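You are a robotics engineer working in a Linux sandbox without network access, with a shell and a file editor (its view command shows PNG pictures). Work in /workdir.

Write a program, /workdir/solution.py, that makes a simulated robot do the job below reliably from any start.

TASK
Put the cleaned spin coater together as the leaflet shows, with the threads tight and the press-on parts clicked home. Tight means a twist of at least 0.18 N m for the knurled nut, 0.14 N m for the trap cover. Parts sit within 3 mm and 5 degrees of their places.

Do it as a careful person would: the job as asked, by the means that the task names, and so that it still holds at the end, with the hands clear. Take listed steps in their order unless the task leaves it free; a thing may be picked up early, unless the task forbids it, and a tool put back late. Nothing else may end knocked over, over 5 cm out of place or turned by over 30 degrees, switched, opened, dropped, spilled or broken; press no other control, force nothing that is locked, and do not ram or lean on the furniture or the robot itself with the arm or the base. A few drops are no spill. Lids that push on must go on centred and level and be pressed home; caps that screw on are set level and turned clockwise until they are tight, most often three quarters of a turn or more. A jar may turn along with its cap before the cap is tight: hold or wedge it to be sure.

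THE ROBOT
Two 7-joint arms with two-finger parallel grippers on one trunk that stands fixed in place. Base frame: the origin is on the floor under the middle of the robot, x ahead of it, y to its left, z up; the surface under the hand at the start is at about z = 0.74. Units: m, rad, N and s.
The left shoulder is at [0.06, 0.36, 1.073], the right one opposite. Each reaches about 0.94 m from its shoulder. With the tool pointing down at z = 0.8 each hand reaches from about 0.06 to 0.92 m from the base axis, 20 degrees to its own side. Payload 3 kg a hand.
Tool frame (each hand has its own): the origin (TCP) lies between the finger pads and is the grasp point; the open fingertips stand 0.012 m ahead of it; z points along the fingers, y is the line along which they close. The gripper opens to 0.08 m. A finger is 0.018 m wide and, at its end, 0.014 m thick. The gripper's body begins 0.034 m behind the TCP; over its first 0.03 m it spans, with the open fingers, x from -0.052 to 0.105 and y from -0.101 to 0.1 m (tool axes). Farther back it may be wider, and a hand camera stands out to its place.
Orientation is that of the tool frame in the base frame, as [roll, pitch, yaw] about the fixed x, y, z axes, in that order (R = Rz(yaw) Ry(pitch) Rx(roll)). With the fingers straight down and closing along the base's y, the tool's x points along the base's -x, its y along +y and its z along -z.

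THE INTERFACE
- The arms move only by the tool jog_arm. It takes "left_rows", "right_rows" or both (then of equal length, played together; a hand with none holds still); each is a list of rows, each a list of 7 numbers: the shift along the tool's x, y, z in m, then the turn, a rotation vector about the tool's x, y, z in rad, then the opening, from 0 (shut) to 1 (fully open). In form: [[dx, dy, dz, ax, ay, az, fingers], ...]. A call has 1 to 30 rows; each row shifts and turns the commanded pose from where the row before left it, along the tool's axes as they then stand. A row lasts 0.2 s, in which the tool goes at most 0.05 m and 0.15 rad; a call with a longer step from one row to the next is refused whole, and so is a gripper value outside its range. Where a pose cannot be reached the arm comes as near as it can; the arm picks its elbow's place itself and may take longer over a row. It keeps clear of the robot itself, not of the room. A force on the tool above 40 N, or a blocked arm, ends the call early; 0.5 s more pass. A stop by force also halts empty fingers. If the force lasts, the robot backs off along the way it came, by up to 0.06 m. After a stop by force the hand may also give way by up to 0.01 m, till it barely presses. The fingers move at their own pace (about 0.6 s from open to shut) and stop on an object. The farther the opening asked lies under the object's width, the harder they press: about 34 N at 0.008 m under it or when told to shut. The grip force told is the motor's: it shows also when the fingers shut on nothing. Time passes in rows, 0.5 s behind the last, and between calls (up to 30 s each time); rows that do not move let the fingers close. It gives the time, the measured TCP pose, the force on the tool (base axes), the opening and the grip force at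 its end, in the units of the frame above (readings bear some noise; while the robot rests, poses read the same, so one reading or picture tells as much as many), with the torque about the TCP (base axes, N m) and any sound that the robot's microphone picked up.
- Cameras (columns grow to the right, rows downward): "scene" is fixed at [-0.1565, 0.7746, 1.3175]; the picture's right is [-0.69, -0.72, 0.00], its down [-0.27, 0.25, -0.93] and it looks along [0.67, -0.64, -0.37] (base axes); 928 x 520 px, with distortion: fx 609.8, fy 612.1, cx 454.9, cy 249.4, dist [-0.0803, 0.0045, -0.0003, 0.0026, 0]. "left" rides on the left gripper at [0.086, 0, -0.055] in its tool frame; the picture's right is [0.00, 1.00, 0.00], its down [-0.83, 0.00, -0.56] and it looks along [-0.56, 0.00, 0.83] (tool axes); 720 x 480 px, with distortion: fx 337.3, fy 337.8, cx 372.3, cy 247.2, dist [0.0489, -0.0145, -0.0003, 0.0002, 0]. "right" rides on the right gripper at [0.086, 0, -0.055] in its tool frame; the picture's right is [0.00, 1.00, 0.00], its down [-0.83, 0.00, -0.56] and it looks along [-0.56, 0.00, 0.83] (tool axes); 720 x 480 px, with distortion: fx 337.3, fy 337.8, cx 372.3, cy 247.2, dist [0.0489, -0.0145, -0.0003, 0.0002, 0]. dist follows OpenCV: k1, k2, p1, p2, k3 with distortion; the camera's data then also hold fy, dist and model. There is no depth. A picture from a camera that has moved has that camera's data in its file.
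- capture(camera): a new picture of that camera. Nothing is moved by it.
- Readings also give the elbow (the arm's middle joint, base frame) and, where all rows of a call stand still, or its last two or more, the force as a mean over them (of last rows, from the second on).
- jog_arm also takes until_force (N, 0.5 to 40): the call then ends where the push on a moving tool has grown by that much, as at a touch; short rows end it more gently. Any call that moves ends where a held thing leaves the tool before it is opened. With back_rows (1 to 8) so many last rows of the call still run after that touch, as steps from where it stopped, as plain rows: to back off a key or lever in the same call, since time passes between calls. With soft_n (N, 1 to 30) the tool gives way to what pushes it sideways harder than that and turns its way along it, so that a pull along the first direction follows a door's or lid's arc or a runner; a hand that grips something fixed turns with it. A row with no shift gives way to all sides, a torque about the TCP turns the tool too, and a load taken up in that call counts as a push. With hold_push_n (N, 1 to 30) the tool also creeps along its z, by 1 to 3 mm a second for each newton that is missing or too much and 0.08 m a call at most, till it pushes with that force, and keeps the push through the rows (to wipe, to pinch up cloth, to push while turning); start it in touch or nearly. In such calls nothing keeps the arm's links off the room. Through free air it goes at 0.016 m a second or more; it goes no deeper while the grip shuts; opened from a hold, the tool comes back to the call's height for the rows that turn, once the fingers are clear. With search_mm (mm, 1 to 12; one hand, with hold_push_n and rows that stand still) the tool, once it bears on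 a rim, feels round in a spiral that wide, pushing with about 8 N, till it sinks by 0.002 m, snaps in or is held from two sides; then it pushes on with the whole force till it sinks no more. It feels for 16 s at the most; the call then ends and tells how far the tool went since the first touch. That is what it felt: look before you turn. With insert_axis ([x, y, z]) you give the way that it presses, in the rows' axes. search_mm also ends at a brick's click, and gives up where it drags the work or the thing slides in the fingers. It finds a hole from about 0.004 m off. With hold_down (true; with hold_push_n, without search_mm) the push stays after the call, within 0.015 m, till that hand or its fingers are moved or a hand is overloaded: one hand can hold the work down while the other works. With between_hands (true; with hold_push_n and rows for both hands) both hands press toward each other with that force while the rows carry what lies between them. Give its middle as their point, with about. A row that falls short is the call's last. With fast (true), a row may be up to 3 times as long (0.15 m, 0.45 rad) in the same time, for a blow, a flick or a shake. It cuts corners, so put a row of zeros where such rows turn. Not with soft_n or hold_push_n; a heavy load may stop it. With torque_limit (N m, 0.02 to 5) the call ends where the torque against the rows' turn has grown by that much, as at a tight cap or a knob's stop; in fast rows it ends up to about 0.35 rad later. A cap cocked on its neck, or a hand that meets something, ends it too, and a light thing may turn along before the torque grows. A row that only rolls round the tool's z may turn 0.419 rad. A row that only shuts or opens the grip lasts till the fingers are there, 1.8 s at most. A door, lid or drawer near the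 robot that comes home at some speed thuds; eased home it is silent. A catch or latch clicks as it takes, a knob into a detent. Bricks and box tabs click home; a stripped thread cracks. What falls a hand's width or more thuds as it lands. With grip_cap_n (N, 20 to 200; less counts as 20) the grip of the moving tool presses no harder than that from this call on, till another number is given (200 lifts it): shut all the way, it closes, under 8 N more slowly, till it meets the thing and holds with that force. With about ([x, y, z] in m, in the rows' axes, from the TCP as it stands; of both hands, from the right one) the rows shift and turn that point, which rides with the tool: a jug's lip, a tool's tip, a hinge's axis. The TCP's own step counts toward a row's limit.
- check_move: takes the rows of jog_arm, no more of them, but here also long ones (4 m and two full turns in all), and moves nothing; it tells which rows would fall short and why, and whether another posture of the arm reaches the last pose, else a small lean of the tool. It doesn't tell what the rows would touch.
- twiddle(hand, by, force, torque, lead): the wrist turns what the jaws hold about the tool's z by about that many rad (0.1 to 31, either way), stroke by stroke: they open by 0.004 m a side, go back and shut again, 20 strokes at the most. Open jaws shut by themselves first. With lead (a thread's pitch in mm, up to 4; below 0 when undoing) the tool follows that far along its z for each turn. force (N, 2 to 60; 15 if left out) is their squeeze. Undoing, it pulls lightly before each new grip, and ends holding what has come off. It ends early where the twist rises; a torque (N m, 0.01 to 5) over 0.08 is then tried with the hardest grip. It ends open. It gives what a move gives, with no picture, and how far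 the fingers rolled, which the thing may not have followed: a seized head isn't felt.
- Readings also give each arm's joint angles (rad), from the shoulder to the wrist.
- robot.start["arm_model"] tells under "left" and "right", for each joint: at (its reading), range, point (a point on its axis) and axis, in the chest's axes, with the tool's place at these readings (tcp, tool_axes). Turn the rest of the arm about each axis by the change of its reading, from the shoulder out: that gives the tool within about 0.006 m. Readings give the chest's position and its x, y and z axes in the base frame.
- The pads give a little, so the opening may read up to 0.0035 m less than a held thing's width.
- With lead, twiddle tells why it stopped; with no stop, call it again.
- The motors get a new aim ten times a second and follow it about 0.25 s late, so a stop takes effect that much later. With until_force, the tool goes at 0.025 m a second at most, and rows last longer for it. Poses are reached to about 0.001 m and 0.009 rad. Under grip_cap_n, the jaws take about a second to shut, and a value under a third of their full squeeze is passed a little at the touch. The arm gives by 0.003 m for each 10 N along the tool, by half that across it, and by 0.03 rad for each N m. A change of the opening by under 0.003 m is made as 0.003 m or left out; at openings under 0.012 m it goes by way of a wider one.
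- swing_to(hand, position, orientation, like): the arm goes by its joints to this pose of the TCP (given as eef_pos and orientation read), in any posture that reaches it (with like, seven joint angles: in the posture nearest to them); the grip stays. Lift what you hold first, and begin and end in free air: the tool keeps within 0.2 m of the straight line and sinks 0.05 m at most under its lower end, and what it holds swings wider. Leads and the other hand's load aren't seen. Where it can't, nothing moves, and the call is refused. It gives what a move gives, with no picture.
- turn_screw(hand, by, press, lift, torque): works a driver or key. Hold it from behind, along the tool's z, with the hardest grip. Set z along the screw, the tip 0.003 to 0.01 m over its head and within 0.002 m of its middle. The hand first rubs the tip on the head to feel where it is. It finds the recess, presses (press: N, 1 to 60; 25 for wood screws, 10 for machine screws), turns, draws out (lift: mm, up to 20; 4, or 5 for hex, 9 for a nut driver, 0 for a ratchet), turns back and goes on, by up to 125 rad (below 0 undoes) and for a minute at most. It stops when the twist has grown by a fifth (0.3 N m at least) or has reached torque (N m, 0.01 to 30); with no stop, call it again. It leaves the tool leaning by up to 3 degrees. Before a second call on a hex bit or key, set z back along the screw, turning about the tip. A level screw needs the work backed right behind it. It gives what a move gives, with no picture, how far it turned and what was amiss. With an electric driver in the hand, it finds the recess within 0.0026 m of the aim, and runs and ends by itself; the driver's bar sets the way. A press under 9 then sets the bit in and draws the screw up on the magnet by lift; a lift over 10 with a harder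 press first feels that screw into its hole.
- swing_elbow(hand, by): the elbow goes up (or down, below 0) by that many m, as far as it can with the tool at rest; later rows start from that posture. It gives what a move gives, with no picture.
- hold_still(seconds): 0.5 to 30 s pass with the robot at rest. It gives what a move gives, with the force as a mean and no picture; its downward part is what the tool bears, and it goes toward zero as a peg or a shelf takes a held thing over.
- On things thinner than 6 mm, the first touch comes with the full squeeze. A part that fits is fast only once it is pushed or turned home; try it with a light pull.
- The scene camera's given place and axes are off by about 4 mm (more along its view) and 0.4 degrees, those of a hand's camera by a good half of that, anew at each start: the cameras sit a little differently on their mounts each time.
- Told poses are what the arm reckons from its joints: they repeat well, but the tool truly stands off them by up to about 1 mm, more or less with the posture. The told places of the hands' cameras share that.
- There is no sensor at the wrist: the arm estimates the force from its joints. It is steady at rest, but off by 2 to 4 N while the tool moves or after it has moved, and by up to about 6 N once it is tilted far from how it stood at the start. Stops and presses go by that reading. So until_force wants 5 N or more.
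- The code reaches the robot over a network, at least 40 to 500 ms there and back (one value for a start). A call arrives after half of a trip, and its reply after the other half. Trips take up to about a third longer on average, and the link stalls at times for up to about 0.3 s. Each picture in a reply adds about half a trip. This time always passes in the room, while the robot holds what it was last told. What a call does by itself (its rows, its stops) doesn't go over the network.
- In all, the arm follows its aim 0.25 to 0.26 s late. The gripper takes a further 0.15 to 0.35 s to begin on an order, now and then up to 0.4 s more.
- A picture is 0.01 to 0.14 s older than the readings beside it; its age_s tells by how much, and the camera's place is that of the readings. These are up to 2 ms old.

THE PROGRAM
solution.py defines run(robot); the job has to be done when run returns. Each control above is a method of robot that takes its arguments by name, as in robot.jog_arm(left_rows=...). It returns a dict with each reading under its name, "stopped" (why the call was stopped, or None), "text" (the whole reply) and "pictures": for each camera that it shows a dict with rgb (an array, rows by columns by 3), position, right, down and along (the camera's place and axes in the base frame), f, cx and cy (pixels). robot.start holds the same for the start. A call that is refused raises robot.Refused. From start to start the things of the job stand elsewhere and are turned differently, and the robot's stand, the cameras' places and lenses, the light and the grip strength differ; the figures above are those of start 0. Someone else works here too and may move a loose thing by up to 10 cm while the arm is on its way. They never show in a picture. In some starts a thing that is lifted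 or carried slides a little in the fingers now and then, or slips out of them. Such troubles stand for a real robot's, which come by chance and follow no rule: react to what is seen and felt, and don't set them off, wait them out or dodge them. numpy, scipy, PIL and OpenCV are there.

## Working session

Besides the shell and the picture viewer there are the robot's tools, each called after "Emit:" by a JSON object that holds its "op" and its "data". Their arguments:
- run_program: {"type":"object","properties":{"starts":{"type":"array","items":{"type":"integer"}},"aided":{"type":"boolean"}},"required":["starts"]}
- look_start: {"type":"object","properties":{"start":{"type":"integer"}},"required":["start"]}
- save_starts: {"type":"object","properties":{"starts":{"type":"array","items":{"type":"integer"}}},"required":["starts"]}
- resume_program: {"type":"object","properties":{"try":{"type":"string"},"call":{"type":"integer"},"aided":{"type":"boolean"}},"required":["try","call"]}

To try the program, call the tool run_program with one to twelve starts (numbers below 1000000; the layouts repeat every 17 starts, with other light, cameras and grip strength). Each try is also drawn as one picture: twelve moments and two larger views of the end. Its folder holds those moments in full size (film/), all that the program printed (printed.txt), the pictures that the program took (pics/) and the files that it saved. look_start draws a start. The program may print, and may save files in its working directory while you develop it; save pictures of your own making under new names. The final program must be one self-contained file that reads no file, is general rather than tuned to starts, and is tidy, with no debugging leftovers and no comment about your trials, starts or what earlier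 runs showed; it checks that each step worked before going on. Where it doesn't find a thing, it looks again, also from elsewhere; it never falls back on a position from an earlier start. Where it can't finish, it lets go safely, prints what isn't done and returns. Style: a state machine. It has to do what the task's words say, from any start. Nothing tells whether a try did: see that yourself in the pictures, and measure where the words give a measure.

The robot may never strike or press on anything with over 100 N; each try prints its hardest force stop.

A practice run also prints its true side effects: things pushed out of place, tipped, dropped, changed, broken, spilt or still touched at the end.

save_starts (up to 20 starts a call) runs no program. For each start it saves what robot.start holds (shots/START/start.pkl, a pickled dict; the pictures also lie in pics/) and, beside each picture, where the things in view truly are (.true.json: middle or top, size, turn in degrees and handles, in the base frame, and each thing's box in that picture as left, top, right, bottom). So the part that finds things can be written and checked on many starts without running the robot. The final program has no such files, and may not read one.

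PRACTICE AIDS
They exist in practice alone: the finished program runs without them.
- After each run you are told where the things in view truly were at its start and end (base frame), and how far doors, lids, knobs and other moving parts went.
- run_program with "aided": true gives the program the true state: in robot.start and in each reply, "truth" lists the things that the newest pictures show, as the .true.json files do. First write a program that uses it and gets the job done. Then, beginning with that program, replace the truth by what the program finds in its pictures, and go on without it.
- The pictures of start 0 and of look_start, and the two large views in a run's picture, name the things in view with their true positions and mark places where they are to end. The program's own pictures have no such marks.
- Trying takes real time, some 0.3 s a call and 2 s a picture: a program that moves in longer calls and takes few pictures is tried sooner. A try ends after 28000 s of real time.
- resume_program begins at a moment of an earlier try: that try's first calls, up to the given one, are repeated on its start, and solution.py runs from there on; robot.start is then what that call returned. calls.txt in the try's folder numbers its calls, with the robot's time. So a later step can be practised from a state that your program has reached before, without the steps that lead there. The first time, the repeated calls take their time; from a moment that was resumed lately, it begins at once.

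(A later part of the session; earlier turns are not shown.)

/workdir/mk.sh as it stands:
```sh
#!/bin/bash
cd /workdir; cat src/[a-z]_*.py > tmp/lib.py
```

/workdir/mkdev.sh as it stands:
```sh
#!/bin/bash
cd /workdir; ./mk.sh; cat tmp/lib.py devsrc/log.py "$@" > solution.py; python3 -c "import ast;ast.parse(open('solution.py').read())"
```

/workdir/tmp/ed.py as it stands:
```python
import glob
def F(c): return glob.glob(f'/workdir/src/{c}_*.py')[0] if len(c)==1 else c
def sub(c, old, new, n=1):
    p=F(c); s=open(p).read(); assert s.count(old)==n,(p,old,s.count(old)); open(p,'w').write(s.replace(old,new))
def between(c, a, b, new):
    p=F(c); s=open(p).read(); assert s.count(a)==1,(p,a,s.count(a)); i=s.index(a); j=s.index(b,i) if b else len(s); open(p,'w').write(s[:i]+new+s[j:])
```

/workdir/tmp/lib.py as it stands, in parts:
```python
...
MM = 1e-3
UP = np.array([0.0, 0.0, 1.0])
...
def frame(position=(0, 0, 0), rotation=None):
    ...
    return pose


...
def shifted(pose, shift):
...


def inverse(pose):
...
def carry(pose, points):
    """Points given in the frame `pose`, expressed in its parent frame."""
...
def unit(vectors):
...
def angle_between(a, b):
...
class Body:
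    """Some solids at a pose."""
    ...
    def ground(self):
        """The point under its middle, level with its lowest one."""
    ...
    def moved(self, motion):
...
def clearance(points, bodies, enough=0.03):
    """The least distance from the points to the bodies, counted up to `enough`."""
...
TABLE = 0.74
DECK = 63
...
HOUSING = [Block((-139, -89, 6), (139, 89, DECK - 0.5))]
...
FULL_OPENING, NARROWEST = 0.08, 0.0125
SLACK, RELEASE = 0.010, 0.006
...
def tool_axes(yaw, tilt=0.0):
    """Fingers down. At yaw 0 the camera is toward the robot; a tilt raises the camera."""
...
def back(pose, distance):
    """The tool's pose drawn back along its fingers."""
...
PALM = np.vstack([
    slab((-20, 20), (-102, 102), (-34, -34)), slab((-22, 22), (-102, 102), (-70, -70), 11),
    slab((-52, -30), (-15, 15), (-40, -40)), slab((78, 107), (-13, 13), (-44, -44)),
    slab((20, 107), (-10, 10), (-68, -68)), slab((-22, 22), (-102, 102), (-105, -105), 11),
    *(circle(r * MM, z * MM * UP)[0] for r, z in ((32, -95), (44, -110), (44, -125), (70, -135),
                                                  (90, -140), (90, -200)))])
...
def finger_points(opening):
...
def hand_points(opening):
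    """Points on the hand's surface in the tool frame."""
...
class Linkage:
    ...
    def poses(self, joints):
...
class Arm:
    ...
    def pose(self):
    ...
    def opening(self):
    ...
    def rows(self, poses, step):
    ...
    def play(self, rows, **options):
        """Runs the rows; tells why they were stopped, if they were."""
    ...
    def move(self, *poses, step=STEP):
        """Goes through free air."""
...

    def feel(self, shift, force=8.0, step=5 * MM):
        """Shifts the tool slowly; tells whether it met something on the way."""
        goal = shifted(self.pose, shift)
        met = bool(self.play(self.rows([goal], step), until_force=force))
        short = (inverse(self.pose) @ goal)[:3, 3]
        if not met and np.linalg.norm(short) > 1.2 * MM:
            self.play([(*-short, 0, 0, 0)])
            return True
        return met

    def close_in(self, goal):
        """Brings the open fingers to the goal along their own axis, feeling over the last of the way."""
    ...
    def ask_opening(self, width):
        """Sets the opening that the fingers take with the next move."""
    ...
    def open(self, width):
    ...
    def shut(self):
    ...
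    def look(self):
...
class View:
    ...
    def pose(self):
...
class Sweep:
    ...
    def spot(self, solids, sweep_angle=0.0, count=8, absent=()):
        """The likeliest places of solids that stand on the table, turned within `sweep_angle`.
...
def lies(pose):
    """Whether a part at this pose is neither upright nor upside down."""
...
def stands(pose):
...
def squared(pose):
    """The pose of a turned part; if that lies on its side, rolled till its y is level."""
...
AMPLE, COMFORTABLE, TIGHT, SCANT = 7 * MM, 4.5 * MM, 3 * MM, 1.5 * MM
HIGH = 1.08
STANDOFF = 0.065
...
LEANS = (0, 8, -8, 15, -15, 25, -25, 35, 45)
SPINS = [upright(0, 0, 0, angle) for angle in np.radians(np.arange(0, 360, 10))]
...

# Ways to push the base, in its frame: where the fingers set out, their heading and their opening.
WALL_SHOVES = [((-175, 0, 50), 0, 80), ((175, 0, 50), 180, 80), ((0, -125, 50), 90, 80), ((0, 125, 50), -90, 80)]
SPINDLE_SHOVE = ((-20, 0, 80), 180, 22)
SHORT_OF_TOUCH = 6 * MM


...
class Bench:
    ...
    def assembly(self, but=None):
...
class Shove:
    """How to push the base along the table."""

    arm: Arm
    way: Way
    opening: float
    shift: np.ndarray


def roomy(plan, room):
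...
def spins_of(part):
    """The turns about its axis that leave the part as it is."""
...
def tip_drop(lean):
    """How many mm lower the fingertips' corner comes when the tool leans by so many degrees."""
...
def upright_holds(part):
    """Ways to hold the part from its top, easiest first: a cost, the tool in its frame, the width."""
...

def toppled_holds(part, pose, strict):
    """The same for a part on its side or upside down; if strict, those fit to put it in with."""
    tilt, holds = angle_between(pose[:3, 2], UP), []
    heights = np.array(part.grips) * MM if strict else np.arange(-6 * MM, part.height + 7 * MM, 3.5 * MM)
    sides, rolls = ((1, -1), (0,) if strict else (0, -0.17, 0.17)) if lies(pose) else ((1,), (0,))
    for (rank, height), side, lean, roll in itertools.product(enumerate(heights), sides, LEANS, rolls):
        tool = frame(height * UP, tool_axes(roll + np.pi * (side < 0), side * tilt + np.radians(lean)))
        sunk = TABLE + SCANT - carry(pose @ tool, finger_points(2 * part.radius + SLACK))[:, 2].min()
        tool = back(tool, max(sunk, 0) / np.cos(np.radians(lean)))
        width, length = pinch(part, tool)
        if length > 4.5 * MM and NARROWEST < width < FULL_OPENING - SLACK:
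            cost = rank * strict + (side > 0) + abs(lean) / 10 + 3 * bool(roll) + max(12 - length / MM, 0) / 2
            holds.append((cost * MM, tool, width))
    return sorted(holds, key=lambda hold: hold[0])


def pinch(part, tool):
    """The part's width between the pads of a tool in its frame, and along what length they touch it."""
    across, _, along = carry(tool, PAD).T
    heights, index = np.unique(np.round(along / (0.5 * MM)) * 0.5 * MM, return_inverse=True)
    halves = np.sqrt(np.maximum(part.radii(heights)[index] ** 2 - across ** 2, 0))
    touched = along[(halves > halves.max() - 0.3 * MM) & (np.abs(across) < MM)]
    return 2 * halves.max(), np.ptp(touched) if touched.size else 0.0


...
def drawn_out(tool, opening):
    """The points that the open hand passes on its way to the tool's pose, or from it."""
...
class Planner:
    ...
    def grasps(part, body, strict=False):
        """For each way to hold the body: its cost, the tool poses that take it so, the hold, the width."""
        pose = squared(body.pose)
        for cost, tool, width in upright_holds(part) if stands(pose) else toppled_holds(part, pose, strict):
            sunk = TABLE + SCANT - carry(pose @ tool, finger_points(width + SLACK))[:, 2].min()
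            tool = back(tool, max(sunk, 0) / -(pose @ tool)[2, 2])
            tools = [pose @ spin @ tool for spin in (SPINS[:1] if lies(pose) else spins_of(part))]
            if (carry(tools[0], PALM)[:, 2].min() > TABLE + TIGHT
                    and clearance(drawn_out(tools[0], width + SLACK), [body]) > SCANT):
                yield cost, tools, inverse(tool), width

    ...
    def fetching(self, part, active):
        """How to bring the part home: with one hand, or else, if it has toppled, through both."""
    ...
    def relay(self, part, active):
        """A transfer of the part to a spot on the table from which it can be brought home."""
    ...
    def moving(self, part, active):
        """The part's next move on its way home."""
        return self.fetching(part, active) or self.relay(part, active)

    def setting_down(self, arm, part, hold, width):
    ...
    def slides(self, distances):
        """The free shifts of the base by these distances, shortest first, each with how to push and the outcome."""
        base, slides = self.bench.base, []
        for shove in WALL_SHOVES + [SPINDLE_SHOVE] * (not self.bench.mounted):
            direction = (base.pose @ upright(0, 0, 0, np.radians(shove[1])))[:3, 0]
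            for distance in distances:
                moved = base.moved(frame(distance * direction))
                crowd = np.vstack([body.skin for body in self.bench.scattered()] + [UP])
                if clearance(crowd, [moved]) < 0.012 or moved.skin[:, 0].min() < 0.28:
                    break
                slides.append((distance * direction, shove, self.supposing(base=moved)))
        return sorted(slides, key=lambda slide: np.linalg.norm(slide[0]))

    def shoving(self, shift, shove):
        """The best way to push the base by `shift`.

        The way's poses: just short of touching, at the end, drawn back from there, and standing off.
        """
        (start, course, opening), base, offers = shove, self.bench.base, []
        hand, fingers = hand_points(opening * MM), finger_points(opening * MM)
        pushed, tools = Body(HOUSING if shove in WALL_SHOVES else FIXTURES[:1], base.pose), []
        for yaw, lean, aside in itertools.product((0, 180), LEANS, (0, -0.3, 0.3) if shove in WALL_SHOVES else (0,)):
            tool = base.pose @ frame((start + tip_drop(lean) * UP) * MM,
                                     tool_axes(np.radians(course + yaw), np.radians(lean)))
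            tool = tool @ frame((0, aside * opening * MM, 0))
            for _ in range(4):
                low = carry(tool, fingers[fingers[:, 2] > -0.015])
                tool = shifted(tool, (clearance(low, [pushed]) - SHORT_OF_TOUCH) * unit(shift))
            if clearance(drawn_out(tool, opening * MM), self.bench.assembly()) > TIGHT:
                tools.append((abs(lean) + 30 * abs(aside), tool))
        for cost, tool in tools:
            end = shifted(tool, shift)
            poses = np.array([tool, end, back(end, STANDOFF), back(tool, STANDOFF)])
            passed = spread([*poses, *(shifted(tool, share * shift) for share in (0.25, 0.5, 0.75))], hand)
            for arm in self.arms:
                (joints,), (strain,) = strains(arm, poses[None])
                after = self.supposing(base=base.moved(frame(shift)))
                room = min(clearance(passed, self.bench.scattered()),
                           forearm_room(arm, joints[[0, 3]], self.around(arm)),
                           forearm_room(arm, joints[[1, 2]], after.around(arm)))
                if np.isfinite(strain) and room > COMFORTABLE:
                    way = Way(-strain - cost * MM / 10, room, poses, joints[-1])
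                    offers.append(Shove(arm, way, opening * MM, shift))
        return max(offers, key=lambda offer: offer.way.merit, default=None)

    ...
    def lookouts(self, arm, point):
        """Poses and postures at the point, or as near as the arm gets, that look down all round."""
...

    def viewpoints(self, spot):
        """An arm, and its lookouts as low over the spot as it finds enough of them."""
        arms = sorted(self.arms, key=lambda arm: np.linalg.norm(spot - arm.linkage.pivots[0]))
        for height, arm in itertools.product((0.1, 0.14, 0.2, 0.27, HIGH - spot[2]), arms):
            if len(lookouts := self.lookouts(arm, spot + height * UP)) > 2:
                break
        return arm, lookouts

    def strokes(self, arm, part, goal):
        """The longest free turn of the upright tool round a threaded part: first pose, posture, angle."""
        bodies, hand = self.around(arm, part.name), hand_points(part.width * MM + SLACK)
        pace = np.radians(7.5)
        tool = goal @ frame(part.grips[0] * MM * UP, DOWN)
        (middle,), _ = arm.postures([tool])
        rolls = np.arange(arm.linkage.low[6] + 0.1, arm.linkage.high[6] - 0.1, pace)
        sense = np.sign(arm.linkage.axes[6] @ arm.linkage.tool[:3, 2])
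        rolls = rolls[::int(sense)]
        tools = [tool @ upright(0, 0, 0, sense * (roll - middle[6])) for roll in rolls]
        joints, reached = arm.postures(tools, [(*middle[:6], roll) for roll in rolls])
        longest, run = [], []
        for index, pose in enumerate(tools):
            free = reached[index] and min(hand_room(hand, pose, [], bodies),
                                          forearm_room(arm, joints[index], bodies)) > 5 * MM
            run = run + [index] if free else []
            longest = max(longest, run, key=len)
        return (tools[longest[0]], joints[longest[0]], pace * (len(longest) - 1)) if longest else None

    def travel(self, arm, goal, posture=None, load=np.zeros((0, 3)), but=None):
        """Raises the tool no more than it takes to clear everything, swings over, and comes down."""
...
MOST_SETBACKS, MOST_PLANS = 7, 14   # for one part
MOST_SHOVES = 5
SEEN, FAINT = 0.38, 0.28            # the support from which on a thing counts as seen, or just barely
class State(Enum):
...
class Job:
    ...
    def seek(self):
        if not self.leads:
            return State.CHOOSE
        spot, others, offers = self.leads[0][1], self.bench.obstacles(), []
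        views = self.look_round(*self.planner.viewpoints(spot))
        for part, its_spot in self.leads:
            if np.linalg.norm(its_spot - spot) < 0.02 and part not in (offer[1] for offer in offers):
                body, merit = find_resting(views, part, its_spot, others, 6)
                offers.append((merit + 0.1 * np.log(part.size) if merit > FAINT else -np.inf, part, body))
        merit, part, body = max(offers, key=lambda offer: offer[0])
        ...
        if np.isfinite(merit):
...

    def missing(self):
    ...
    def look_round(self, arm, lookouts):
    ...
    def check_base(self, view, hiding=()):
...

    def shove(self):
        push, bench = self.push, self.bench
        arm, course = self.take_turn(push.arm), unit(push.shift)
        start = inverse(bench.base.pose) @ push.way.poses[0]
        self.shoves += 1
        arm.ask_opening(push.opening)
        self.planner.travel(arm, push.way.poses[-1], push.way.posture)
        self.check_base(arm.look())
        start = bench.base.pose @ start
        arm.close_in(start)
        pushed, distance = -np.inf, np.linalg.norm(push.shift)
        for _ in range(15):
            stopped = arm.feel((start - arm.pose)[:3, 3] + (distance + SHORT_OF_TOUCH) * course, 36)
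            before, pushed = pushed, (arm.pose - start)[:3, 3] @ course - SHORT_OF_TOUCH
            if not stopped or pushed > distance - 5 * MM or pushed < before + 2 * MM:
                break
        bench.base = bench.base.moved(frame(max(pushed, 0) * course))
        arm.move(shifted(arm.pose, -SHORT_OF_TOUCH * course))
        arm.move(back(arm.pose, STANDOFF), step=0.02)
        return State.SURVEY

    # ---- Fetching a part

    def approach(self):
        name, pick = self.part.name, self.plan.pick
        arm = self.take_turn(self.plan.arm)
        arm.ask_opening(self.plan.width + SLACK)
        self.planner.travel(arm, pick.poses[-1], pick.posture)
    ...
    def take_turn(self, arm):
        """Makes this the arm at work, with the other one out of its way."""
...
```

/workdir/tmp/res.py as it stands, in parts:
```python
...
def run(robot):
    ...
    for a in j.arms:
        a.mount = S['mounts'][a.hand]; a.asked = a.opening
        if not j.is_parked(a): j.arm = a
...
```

```bash
cd /workdir && cat > tmp/e2.py <<'E'
from ed import *
# ---- shove
sub('g','''# Ways to push the base, in its frame: where the fingers set out, their heading and their opening.
WALL_SHOVES = [((-175, 0, 50), 0, 80), ((175, 0, 50), 180, 80), ((0, -125, 50), 90, 80), ((0, 125, 50), -90, 80)]
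SPINDLE_SHOVE = ((-20, 0, 80), 180, 22)
SHORT_OF_TOUCH = 6 * MM
''','''# Ways to slide the base, in its frame: where the fingers set out, their heading and their opening.
# They push its walls, or pull it by the spindle's housing.
WALL_SHOVES = [((-175, 0, 50), 0, 80), ((175, 0, 50), 180, 80), ((0, -125, 50), 90, 80), ((0, 125, 50), -90, 80)]
SPINDLE_PULL = ((-45, 0, 79), 180, 46)
''')
sub('g','''    """How to push the base along the table."""

    arm: Arm
    way: Way
    opening: float
    shift: np.ndarray
''','''    """How to slide the base. The fingers set out `gap` short of it, or without a gap they grip it."""

    arm: Arm
    way: Way
    opening: float
    gap: float
    shift: np.ndarray
''')
sub('g','WALL_SHOVES + [SPINDLE_SHOVE] *','WALL_SHOVES + [SPINDLE_PULL] *')
between('g','        The way\'s poses: just short of touching,','        for cost, tool in tools:','''        The way's poses: at the outset, at the end, drawn back from there, and standing off.
        """
        (start, course, opening), base, tools, offers = shove, self.bench.base, [], []
        hand, fingers, gap = hand_points(opening * MM), finger_points(opening * MM), 6 * MM * (shove in WALL_SHOVES)
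        for yaw, lean, aside in itertools.product((0, 180), LEANS, (0, -0.3, 0.3) if gap else (0,)):
            tool = base.pose @ frame((start + tip_drop(lean) * UP) * MM,
                                     tool_axes(np.radians(course + yaw), np.radians(lean)))
            tool = tool @ frame((0, aside * opening * MM, 0))
            for _ in range(4 if gap else 0):
                low = carry(tool, fingers[fingers[:, 2] > -0.015])
                tool = shifted(tool, (clearance(low, [Body(HOUSING, base.pose)]) - gap) * unit(shift))
            if clearance(drawn_out(tool, opening * MM), self.bench.assembly()) > TIGHT:
                tools.append((abs(lean) + 30 * abs(aside), tool))
''')
sub('g','offers.append(Shove(arm, way, opening * MM, shift))','offers.append(Shove(arm, way, opening * MM, gap, shift))')
between('h','    def shove(self):','    # ---- Fetching a part','''    def shove(self):
        """The fingers rise a little as they slide the base, which takes weight off its feet."""
        push, bench = self.push, self.bench
        arm, course = self.take_turn(push.arm), unit(push.shift)
        start = inverse(bench.base.pose) @ push.way.poses[0]
        self.shoves += 1
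        arm.ask_opening(push.opening)
        self.planner.travel(arm, push.way.poses[-1], push.way.posture)
        self.check_base(arm.look())
        start, touch = bench.base.pose @ start, push.gap * course
        arm.close_in(start)
        if not push.gap:
            arm.shut()
        pushed, distance, rise = 0.0, np.linalg.norm(push.shift), (8 if push.gap else 3) * MM
        for _ in range(15):
            stopped = arm.feel(touch + (distance - pushed) * course + rise * UP, 36,
                               via=(touch, touch + (5 * course + 3 * UP) * MM))
            before, pushed = pushed, max((arm.pose - start)[:3, 3] @ course - push.gap, 0)
            arm.move(shifted(start, pushed * course + touch), shifted(start, pushed * course))
            if not stopped or pushed > distance - 8 * MM or pushed < before + 2 * MM:
                break
        bench.base = bench.base.moved(frame(pushed * course))
        arm.open(push.opening)
        arm.move(back(arm.pose, STANDOFF), step=0.02)
        return State.SURVEY

''')
sub('d','''    def feel(self, shift, force=8.0, step=5 * MM):
        """Shifts the tool slowly; tells whether it met something on the way."""
        goal = shifted(self.pose, shift)
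        met = bool(self.play(self.rows([goal], step), until_force=force))
''','''    def feel(self, shift, force=8.0, step=5 * MM, via=()):
        """Shifts the tool slowly, by way of some other shifts; tells whether it met something."""
        *passed, goal = (shifted(self.pose, each) for each in (*via, shift))
        met = bool(self.play(self.rows([*passed, goal], step), until_force=force))
''')
sub('h','MOST_SHOVES = 5','MOST_SHOVES = 6')
# ---- floor and endwise holds
sub('g','''def toppled_holds(part, pose, strict):
    """The same for a part on its side or upside down; if strict, those fit to put it in with."""
    tilt, holds = angle_between(pose[:3, 2], UP), []
''','''def toppled_holds(part, pose, floor, strict):
    """The same for a part on its side or upside down; if strict, those fit to put it in with."""
    tilt, holds = angle_between(pose[:3, 2], UP), [] if strict else endwise_holds(part, pose)
''')
sub('g','sunk = TABLE + SCANT - carry(pose @ tool, finger_points(2 * part.radius + SLACK))','sunk = floor + SCANT - carry(pose @ tool, finger_points(2 * part.radius + SLACK))')
sub('g','''def pinch(part, tool):''','''def endwise_holds(part, pose):
    """Ways to pinch a lying part from end to end, for when there is no room at its sides."""
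    skin, along = Body(part.solids, pose).skin, unit(pose[:3, 2] * (1, 1, 0))
    middle = (skin.min(0) + skin.max(0)) / 2
    reach = (skin - middle) @ along
    if abs(pose[2, 2]) > 0.5 or np.ptp(reach) > FULL_OPENING - SLACK:
        return []
    middle += (reach.min() + reach.max()) / 2 * along
    return [((5 + abs(lean) / 10) * MM,
             inverse(pose) @ frame(middle, tool_axes(np.arctan2(along[1], along[0]) + yaw, np.radians(lean))),
             np.ptp(reach)) for yaw in (-np.pi / 2, np.pi / 2) for lean in LEANS]


def pinch(part, tool):''')
between('g','        pose = squared(body.pose)\n        for cost, tool, width in upright','                yield cost, tools','''        pose, floor = squared(body.pose), TABLE + DECK * MM * (body.ground[2] > TABLE + 0.05)
        for cost, tool, width in upright_holds(part) if stands(pose) else toppled_holds(part, pose, floor, strict):
            sunk = floor + SCANT - carry(pose @ tool, finger_points(width + SLACK))[:, 2].min()
            tool = back(tool, max(sunk, 0) / -(pose @ tool)[2, 2])
            tools = [pose @ spin @ tool for spin in (SPINS[:1] if lies(pose) else spins_of(part))]
            if (carry(tools[0], PALM)[:, 2].min() > floor + TIGHT
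                    and clearance(drawn_out(tools[0], width + SLACK), [body]) > SCANT):
''')
sub('g','''        """The part's next move on its way home."""
        return self.fetching(part, active) or self.relay(part, active)
''','''        """The part's next move on its way home: a direct one, unless a detour leaves more room."""
        direct = self.fetching(part, active)
        detour = None if roomy(direct, TIGHT) else self.relay(part, active)
        return detour if roomy(detour, TIGHT) else direct or detour
''')
# ---- lookouts
between('g','    def viewpoints(self, spot):','    def strokes(','''    def viewpoints(self, spot, tallest):
        """An arm, and its lookouts as low over something that tall at the spot as it finds enough of them."""
        arms = sorted(self.arms, key=lambda arm: np.linalg.norm(spot - arm.linkage.pivots[0]))
        heights = np.maximum((0.1, 0.14, 0.2, 0.27, HIGH - spot[2]), tallest + 0.03)
        for height, arm in itertools.product(heights, arms):
            if len(lookouts := self.lookouts(arm, spot + height * UP)) > 2:
                break
        return arm, lookouts

''')
sub('h','views = self.look_round(*self.planner.viewpoints(spot))','views = self.look_round(*self.planner.viewpoints(spot, max(part.size for part in self.missing())))')
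E
cd tmp && python3 e2.py && cd .. && ./mk.sh && grep -n SHORT_OF src/*.py; sed -i 's/a.asked = a.opening/a.asked = min(a.opening, .08)/' tmp/res.py; (time python3 tmp/p1.py 0 1 2 3 4 5 6 7 8 > tmp/p1a.out) 2>&1 | grep real & python3 tmp/p1.py 9 10 11 12 13 14 15 16 > tmp/p1b.out; wait; cat tmp/p1a.out tmp/p1b.out
```

```text
real	5m6.762s
0 66s over0 chucm:SHOVEr[ -5 100]/80<22s> arm:SHOVEl[-40  -2]/80<23s> arm->[0.38 0.  ]
1 24s over0
2 24s over0
3 69s over174 bowl:SHOVEr[-155   41]/46<2s> lid:SHOVEr[-20 -77]/80<5s> jar->[ 0.4  -0.22] cap->[ 0.4  -0.22] cove:L+15[0.8] cove->[ 0.4  -0.22] cove:R[0.8] chucs->[ 0.4  -0.22] chucm->[ 0.4  -0.22] slee:L+45
4 28s over0
5 20s over0
6 26s over0 jar:L+45 cove:L+35 chucm->[ 0.4  -0.08]
7 27s over0
8 22s over0Traceback (most recent call last):
  File "/workdir/tmp/p1.py", line 42, in <module>
    setup(n); print(n,simulate(setup.job),flush=True)
    ~~~~~^^^
  File "/workdir/tmp/p1.py", line 6, in setup
    Bp,O,F=pickle.load(open('tmp/layouts.pkl','rb'))[n]; b=j.bench
           ~~~~~~~~~~~~~~~~~~~~~~~~~~~~~~~~~~~~~~~~~^^^
KeyError: 9
```

```bash
cd /workdir && cat mk.sh mkdev.sh && ./mkdev.sh && wc -l src/*.py solution.py && ls
```

```text
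#!/bin/bash
cd /workdir; cat src/[a-z]_*.py > tmp/lib.py
#!/bin/bash
cd /workdir; ./mk.sh; cat tmp/lib.py devsrc/log.py "$@" > solution.py; python3 -c "import ast;ast.parse(open('solution.py').read())"
    77 src/a_geometry.py
   166 src/b_solids.py
   140 src/c_catalogue.py
   272 src/d_arm.py
   240 src/e_vision.py
   268 src/f_finder.py
   589 src/g_planner.py
   543 src/h_job.py
  2403 solution.py
  4698 total
build.sh
devsrc
mk.sh
mkdev.sh
pics
runs
shots
solution.py
src
src_ctx8
start0
tmp
```

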